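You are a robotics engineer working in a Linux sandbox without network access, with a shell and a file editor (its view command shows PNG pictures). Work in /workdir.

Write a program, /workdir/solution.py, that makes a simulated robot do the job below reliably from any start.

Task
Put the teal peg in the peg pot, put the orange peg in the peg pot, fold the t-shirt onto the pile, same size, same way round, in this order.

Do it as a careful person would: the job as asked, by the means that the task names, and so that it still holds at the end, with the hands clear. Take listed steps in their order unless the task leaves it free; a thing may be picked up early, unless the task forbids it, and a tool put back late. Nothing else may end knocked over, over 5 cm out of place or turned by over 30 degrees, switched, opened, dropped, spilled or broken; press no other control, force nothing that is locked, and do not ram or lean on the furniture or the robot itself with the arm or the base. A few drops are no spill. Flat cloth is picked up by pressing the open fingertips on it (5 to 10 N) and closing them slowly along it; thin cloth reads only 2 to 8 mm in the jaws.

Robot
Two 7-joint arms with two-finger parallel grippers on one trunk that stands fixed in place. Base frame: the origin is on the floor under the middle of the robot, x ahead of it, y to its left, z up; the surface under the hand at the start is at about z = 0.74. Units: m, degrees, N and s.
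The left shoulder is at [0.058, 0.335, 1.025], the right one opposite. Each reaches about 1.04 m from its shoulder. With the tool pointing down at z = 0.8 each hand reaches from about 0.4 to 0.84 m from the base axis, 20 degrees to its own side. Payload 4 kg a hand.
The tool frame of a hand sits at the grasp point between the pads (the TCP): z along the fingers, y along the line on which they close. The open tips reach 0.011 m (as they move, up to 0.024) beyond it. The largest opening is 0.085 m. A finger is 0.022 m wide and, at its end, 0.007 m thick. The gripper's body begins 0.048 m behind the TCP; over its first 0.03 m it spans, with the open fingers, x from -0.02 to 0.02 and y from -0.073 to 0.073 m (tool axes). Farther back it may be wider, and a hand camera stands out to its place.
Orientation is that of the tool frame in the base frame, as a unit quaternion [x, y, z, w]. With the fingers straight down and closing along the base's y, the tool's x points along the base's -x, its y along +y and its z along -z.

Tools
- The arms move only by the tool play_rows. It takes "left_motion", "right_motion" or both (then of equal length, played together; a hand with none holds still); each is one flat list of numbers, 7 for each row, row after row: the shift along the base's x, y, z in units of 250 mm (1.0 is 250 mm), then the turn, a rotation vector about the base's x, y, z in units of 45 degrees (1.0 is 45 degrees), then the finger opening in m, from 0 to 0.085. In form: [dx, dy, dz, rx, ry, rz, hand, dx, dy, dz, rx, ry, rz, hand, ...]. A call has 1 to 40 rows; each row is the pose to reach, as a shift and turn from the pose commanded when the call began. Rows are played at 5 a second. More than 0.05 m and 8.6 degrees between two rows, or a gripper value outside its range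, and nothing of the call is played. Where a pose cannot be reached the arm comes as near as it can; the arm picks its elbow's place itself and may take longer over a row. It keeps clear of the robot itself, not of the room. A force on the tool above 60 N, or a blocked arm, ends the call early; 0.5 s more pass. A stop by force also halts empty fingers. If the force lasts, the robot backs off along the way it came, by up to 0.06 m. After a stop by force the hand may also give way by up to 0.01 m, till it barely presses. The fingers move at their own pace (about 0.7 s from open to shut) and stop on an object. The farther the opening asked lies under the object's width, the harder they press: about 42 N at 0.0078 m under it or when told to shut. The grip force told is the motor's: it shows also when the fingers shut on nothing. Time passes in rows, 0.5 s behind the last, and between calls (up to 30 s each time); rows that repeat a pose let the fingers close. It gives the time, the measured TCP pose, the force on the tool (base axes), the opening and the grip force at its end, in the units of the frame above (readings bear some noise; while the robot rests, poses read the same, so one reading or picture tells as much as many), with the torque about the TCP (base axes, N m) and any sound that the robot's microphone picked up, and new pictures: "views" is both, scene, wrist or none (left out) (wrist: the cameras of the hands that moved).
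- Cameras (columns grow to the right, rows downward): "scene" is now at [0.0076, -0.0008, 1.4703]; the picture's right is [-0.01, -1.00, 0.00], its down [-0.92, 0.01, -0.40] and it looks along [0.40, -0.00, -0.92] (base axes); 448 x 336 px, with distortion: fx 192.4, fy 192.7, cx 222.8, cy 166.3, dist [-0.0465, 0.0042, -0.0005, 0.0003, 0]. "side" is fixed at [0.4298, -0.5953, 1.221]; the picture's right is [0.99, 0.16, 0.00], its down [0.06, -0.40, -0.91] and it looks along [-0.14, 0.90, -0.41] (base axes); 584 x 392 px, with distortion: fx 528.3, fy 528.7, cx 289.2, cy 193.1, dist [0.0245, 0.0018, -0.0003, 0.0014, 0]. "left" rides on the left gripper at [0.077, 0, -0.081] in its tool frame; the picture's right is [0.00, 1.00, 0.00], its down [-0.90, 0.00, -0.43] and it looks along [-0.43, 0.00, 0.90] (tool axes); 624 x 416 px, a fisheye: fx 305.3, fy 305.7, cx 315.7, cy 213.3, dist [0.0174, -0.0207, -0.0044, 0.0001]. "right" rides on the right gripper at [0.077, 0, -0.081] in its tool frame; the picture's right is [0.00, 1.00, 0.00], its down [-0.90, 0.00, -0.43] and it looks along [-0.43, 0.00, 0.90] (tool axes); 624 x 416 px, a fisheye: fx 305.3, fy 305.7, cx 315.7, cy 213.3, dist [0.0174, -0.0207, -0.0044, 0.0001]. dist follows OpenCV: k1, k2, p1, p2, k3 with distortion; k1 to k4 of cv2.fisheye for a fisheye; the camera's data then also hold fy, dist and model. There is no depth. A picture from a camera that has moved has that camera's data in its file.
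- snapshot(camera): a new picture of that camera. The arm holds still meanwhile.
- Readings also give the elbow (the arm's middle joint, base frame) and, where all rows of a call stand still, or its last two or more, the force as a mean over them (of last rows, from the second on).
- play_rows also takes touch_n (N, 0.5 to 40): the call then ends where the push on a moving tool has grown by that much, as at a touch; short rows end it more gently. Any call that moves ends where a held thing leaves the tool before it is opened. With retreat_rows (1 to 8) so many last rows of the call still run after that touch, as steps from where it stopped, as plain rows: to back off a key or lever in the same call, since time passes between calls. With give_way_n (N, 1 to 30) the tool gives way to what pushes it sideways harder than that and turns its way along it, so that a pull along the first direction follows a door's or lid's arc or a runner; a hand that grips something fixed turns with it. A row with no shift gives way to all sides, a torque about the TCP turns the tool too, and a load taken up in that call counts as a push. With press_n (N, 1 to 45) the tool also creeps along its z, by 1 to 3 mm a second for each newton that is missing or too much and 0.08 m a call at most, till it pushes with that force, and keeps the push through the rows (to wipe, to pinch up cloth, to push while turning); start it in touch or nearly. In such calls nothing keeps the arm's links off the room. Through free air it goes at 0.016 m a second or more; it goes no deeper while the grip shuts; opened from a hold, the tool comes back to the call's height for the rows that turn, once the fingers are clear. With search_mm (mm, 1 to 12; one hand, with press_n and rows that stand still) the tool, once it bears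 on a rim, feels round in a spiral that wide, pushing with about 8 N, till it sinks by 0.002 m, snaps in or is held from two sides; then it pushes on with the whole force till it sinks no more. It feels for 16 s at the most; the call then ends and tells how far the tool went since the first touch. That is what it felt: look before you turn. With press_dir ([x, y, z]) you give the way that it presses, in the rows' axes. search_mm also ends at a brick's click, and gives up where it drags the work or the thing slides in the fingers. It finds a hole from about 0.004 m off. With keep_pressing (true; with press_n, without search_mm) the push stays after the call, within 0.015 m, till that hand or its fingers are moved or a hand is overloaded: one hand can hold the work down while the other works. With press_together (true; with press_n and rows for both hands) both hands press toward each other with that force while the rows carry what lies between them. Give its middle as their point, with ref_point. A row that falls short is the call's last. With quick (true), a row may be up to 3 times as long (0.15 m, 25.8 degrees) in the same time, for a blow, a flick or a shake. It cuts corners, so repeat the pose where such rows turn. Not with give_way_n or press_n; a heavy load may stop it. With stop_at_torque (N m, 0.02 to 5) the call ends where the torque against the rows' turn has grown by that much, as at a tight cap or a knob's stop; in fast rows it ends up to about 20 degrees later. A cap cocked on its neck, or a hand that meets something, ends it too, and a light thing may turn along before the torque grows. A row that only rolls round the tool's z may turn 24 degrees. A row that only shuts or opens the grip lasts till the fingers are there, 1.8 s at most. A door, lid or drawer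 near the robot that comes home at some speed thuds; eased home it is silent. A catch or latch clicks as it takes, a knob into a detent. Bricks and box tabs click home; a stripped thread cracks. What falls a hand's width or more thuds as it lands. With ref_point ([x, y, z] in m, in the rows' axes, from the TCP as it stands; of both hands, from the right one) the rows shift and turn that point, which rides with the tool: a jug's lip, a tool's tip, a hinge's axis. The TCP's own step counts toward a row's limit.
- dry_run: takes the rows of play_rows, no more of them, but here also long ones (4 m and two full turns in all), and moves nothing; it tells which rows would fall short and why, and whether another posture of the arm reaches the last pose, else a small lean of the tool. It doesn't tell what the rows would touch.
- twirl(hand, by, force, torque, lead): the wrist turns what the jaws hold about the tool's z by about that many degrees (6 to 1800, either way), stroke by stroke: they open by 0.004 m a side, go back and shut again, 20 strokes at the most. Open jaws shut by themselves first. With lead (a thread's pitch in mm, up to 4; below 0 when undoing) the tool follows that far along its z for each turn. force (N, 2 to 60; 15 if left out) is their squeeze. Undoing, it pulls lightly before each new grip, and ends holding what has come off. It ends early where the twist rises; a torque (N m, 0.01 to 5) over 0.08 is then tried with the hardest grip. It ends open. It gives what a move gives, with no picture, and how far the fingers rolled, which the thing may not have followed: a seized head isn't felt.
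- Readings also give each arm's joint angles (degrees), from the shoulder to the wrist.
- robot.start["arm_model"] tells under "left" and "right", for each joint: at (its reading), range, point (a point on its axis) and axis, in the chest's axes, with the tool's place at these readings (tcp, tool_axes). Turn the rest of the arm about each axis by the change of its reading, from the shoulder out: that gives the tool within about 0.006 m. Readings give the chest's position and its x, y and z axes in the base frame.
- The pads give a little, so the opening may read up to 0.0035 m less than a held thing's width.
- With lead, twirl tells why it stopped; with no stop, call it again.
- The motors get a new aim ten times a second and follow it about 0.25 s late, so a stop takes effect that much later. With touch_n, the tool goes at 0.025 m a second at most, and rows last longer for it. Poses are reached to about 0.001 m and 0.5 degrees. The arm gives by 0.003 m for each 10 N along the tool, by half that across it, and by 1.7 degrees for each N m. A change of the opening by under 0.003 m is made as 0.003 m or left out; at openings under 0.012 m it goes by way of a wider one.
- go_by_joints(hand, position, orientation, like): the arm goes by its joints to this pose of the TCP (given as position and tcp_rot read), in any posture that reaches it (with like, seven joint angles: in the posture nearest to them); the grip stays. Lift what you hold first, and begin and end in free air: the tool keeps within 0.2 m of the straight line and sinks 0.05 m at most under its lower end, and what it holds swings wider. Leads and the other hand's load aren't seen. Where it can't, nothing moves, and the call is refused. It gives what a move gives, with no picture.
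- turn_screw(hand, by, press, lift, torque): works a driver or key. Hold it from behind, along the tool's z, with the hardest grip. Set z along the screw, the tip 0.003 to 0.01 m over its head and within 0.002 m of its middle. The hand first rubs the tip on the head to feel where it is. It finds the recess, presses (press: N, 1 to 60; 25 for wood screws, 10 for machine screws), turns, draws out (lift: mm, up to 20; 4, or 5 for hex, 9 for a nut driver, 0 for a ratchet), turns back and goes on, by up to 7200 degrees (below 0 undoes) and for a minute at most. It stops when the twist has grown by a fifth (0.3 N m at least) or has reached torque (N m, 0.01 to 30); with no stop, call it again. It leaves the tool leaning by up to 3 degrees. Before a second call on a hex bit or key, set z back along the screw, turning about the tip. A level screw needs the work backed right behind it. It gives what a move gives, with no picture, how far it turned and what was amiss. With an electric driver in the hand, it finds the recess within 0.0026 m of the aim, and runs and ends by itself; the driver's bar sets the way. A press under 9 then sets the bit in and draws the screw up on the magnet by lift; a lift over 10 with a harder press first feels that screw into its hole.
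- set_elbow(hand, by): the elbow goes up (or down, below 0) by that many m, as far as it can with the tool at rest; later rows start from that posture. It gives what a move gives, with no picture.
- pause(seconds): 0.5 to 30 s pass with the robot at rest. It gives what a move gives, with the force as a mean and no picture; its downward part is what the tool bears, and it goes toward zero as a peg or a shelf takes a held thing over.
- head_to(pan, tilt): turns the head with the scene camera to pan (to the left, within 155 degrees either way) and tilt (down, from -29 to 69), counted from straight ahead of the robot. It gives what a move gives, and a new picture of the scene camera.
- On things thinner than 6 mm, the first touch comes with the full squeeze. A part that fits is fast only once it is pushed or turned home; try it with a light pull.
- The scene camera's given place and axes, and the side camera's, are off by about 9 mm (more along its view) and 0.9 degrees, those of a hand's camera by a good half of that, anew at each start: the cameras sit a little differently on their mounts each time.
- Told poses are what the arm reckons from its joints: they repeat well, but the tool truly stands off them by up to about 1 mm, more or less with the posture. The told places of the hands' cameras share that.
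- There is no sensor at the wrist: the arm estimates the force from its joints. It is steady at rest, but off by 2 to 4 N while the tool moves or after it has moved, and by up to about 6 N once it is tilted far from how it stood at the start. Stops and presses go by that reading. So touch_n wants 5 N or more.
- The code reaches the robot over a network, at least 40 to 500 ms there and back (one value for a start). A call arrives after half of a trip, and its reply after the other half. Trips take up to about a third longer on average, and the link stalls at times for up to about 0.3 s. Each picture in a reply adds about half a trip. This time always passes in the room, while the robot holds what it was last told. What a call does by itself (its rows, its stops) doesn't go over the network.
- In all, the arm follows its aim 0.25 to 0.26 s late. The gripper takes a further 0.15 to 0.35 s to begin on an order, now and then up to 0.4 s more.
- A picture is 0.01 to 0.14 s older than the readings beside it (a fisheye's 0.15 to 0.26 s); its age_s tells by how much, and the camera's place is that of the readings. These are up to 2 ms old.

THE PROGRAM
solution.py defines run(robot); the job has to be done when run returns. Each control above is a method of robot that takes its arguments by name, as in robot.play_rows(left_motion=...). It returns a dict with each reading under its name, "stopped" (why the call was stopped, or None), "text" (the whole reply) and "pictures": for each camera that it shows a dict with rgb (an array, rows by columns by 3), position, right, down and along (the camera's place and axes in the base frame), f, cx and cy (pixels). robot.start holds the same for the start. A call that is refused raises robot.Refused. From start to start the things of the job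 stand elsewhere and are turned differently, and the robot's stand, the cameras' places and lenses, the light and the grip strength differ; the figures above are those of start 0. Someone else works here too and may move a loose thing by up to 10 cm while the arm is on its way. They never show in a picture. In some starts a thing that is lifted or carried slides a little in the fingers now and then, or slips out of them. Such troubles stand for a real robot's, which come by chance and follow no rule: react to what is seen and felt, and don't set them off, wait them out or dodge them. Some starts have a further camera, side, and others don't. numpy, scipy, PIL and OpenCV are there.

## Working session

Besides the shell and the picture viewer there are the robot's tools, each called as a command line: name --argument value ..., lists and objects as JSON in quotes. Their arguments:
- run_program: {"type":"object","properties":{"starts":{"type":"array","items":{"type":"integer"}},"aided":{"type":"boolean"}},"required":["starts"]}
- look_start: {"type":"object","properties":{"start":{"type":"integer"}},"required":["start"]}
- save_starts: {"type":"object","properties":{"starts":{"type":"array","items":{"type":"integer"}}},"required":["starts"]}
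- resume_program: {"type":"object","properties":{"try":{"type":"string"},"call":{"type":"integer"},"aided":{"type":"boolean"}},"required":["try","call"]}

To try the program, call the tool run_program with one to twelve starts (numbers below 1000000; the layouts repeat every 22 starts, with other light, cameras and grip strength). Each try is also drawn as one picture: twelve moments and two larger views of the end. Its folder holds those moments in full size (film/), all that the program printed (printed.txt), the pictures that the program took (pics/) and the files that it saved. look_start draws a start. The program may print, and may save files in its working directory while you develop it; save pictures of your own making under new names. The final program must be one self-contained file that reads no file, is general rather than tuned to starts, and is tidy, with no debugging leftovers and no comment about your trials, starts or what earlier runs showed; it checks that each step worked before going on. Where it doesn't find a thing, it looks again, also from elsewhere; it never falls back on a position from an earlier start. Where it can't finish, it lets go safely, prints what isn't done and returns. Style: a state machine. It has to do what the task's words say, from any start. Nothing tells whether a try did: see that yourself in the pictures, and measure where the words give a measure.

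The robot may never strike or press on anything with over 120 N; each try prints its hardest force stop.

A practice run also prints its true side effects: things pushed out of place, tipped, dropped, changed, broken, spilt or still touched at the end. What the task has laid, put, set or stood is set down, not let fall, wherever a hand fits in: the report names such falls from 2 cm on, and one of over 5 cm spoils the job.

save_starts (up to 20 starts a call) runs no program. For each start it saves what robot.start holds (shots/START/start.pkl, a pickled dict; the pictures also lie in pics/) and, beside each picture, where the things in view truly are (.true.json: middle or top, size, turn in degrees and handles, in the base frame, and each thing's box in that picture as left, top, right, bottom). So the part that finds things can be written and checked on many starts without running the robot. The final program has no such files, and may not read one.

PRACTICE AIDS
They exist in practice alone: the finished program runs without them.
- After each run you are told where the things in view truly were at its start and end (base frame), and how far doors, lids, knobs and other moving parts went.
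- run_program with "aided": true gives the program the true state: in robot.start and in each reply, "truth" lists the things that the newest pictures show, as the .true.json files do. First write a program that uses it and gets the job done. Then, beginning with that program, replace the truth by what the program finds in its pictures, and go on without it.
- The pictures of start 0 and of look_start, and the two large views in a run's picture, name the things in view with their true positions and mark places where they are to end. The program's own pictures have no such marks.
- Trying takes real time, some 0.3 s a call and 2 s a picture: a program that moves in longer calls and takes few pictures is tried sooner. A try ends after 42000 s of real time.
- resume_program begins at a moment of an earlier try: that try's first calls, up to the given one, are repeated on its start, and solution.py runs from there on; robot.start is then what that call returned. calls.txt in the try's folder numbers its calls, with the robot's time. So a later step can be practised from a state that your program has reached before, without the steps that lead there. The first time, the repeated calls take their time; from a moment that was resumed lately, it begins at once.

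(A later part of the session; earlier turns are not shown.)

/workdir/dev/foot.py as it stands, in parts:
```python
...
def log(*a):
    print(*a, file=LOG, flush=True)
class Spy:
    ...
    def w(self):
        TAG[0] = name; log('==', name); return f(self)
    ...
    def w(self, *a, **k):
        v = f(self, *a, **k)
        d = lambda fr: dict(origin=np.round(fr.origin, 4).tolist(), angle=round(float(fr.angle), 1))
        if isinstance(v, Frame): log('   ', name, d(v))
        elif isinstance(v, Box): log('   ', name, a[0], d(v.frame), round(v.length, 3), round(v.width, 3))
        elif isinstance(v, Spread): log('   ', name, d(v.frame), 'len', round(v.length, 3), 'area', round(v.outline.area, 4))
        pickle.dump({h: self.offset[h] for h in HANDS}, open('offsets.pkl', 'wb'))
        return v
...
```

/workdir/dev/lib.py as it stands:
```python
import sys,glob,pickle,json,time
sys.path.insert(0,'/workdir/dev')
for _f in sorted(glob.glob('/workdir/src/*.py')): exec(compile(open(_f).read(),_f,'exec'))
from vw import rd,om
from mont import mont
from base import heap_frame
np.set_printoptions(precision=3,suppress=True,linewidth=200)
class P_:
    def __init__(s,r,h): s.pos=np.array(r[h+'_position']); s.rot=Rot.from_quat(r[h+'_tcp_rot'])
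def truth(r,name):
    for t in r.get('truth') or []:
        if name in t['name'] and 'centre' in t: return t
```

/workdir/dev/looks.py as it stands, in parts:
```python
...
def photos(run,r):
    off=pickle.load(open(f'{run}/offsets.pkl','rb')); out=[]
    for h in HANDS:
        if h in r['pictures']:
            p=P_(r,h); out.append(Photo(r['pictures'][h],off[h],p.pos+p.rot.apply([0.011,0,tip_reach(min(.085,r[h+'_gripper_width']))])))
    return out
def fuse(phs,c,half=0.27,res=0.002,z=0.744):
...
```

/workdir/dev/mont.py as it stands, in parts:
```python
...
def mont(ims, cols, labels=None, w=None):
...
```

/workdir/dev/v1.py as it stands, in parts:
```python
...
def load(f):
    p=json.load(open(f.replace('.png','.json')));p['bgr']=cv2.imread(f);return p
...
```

View /workdir/tmp/a.png

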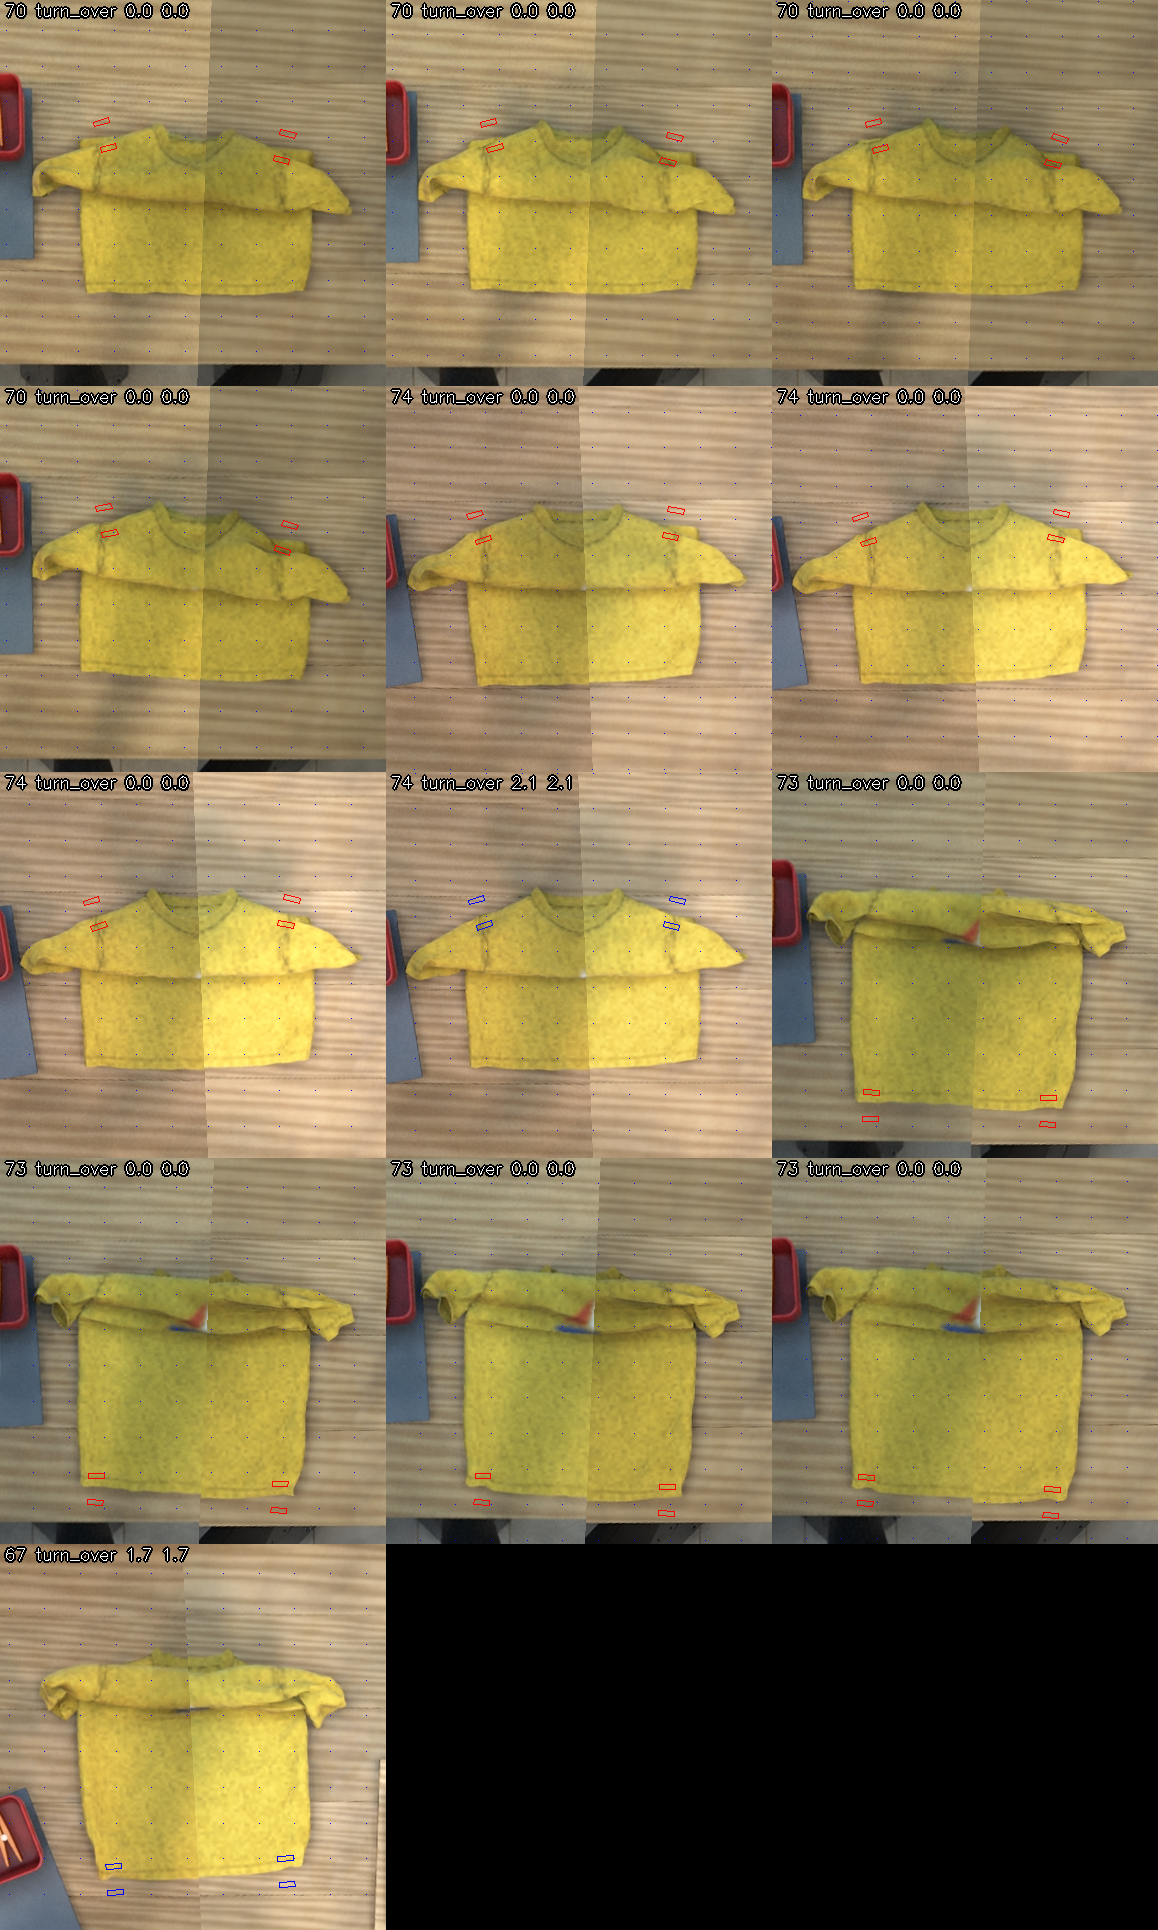

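```bash
cd /workdir; python3 - <<'E'
import sys; sys.path.insert(0,'/workdir/dev')
from looks import *
ims=[];lab=[]
for n in (71,74):
    run=f'/workdir/runs/008_start{n}'; fs=sorted(glob.glob(run+'/r*_fold_first_side.pkl')); r=pickle.load(open(fs[-1],'rb')); s=truth(r,'yellow'); print(s)
    ims.append(fuse(photos(run,r),np.array(s['centre'][:2]),.25,.001)[0]); lab.append(n)
for n in (71,74):
    run=f'/workdir/runs/008_start{n}'; r=pickle.load(open(sorted(glob.glob(run+'/r*_fold_first_side.pkl'))[-2],'rb'))
    if 'side' in r['pictures']: ims.append(np.ascontiguousarray(r['pictures']['side']['rgb'][...,::-1])); lab.append(n)
cv2.imwrite('tmp/a.png',mont(ims,2,lab))
E
python3 - <<'E'
import glob,re
from collections import defaultdict
D=defaultdict(list)
for run in sorted(glob.glob('/workdir/runs/008_*')):
    L=[l for l in open(run+'/log.txt') if ' pinch<' in l and 'spread_by' not in l]
    prev=None
    for l in L:
        m=re.findall(r'\| (\w) (\[[^]]*\]) F(\[[^]]*\]) w([\d.]+)',l)
        if prev and all(float(x[3])<0.01 for x in m):
            for x in m:
                p=[y for y in prev if y[0]==x[0]][0]
                if float(p[3])<0.035: D[l.split()[2][:11],x[0]].append(f"{run[-2:]}:{float(x[3])*1000:.1f}@{eval(x[2])[2]:.0f}")
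        prev=m
for k,v in sorted(D.items()): print(k,' '.join(v))
E
```

```text
{'name': 'yellow t-shirt', 'centre': [0.532, -0.035, 0.748], 'corners': [[0.317, 0.028, 0.742], [0.453, -0.239, 0.754], [0.77, -0.128, 0.744], [0.754, 0.097, 0.754]], 'top_z': 0.786, 'own_corners': [[0.748, 0.062, 0.744], [0.754, -0.123, 0.75], [0.462, -0.226, 0.754], [0.426, 0.036, 0.78]], 'lies_open': 0.72, 'neck': [0.325, -0.029, 0.742]}
{'name': 'yellow t-shirt', 'centre': [0.525, -0.096, 0.746], 'corners': [[0.329, 0.006, 0.745], [0.369, -0.218, 0.748], [0.751, -0.207, 0.742], [0.743, 0.017, 0.752]], 'top_z': 0.771, 'own_corners': [[0.734, -0.052, 0.756], [0.752, -0.204, 0.752], [0.47, -0.163, 0.751], [0.425, -0.101, 0.762]], 'lies_open': 0.65, 'neck': [0.33, -0.083, 0.742]}
('fold_first_', 'l') 67:1.7@4 67:1.7@3 67:1.9@3 67:1.9@5 68:2.1@3 68:2.1@3 68:0.0@3 68:0.0@5 71:1.2@4 74:2.1@4 74:2.1@3 74:2.1@5 76:0.0@3 76:0.0@3 76:0.0@4 76:2.1@4 77:0.0@5 77:1.9@6 77:1.9@5 77:0.0@4
('fold_first_', 'r') 67:0.0@5 67:0.0@4 67:0.0@4 67:0.0@4 68:0.0@1 68:0.0@1 68:0.0@2 68:0.0@2 71:1.6@3 74:0.0@4 74:0.0@3 74:0.0@10 76:0.0@4 76:0.0@6 76:0.0@6 76:0.0@8 77:0.5@8 77:0.0@11 77:0.0@11 77:0.0@9
('fold_second', 'l') 71:1.6@2 71:1.6@4 71:0.0@2 71:0.0@3 74:2.1@6 74:2.1@4 74:1.6@5 74:1.6@4
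('fold_second', 'r') 71:0.0@5 71:0.7@4 71:0.7@4 71:0.7@5 74:0.0@4 74:0.0@5 74:0.0@5 74:0.0@4
('turn_over', 'l') 66:2.0@11 67:1.7@7 68:1.7@6 69:1.6@4 70:0.0@9 70:0.0@8 70:0.0@11 70:0.0@11 71:1.2@8 71:1.6@6 72:1.3@9 73:0.0@8 73:0.6@6 73:1.6@6 73:1.3@5 74:2.1@12 74:0.0@10 74:0.0@9 74:2.1@9 75:2.0@6 76:1.6@6 77:0.0@8 77:1.7@9
('turn_over', 'r') 66:0.0@6 67:1.7@7 68:2.1@8 69:1.6@8 70:1.5@10 70:2.0@10 70:2.7@2 70:2.5@3 71:0.0@7 71:1.6@6 72:1.6@8 73:0.0@11 73:0.0@8 73:0.0@6 73:0.0@8 74:0.0@11 74:0.0@11 74:0.0@11 74:0.7@12 75:2.0@11 76:1.6@8 77:0.0@10 77:1.7@11
```

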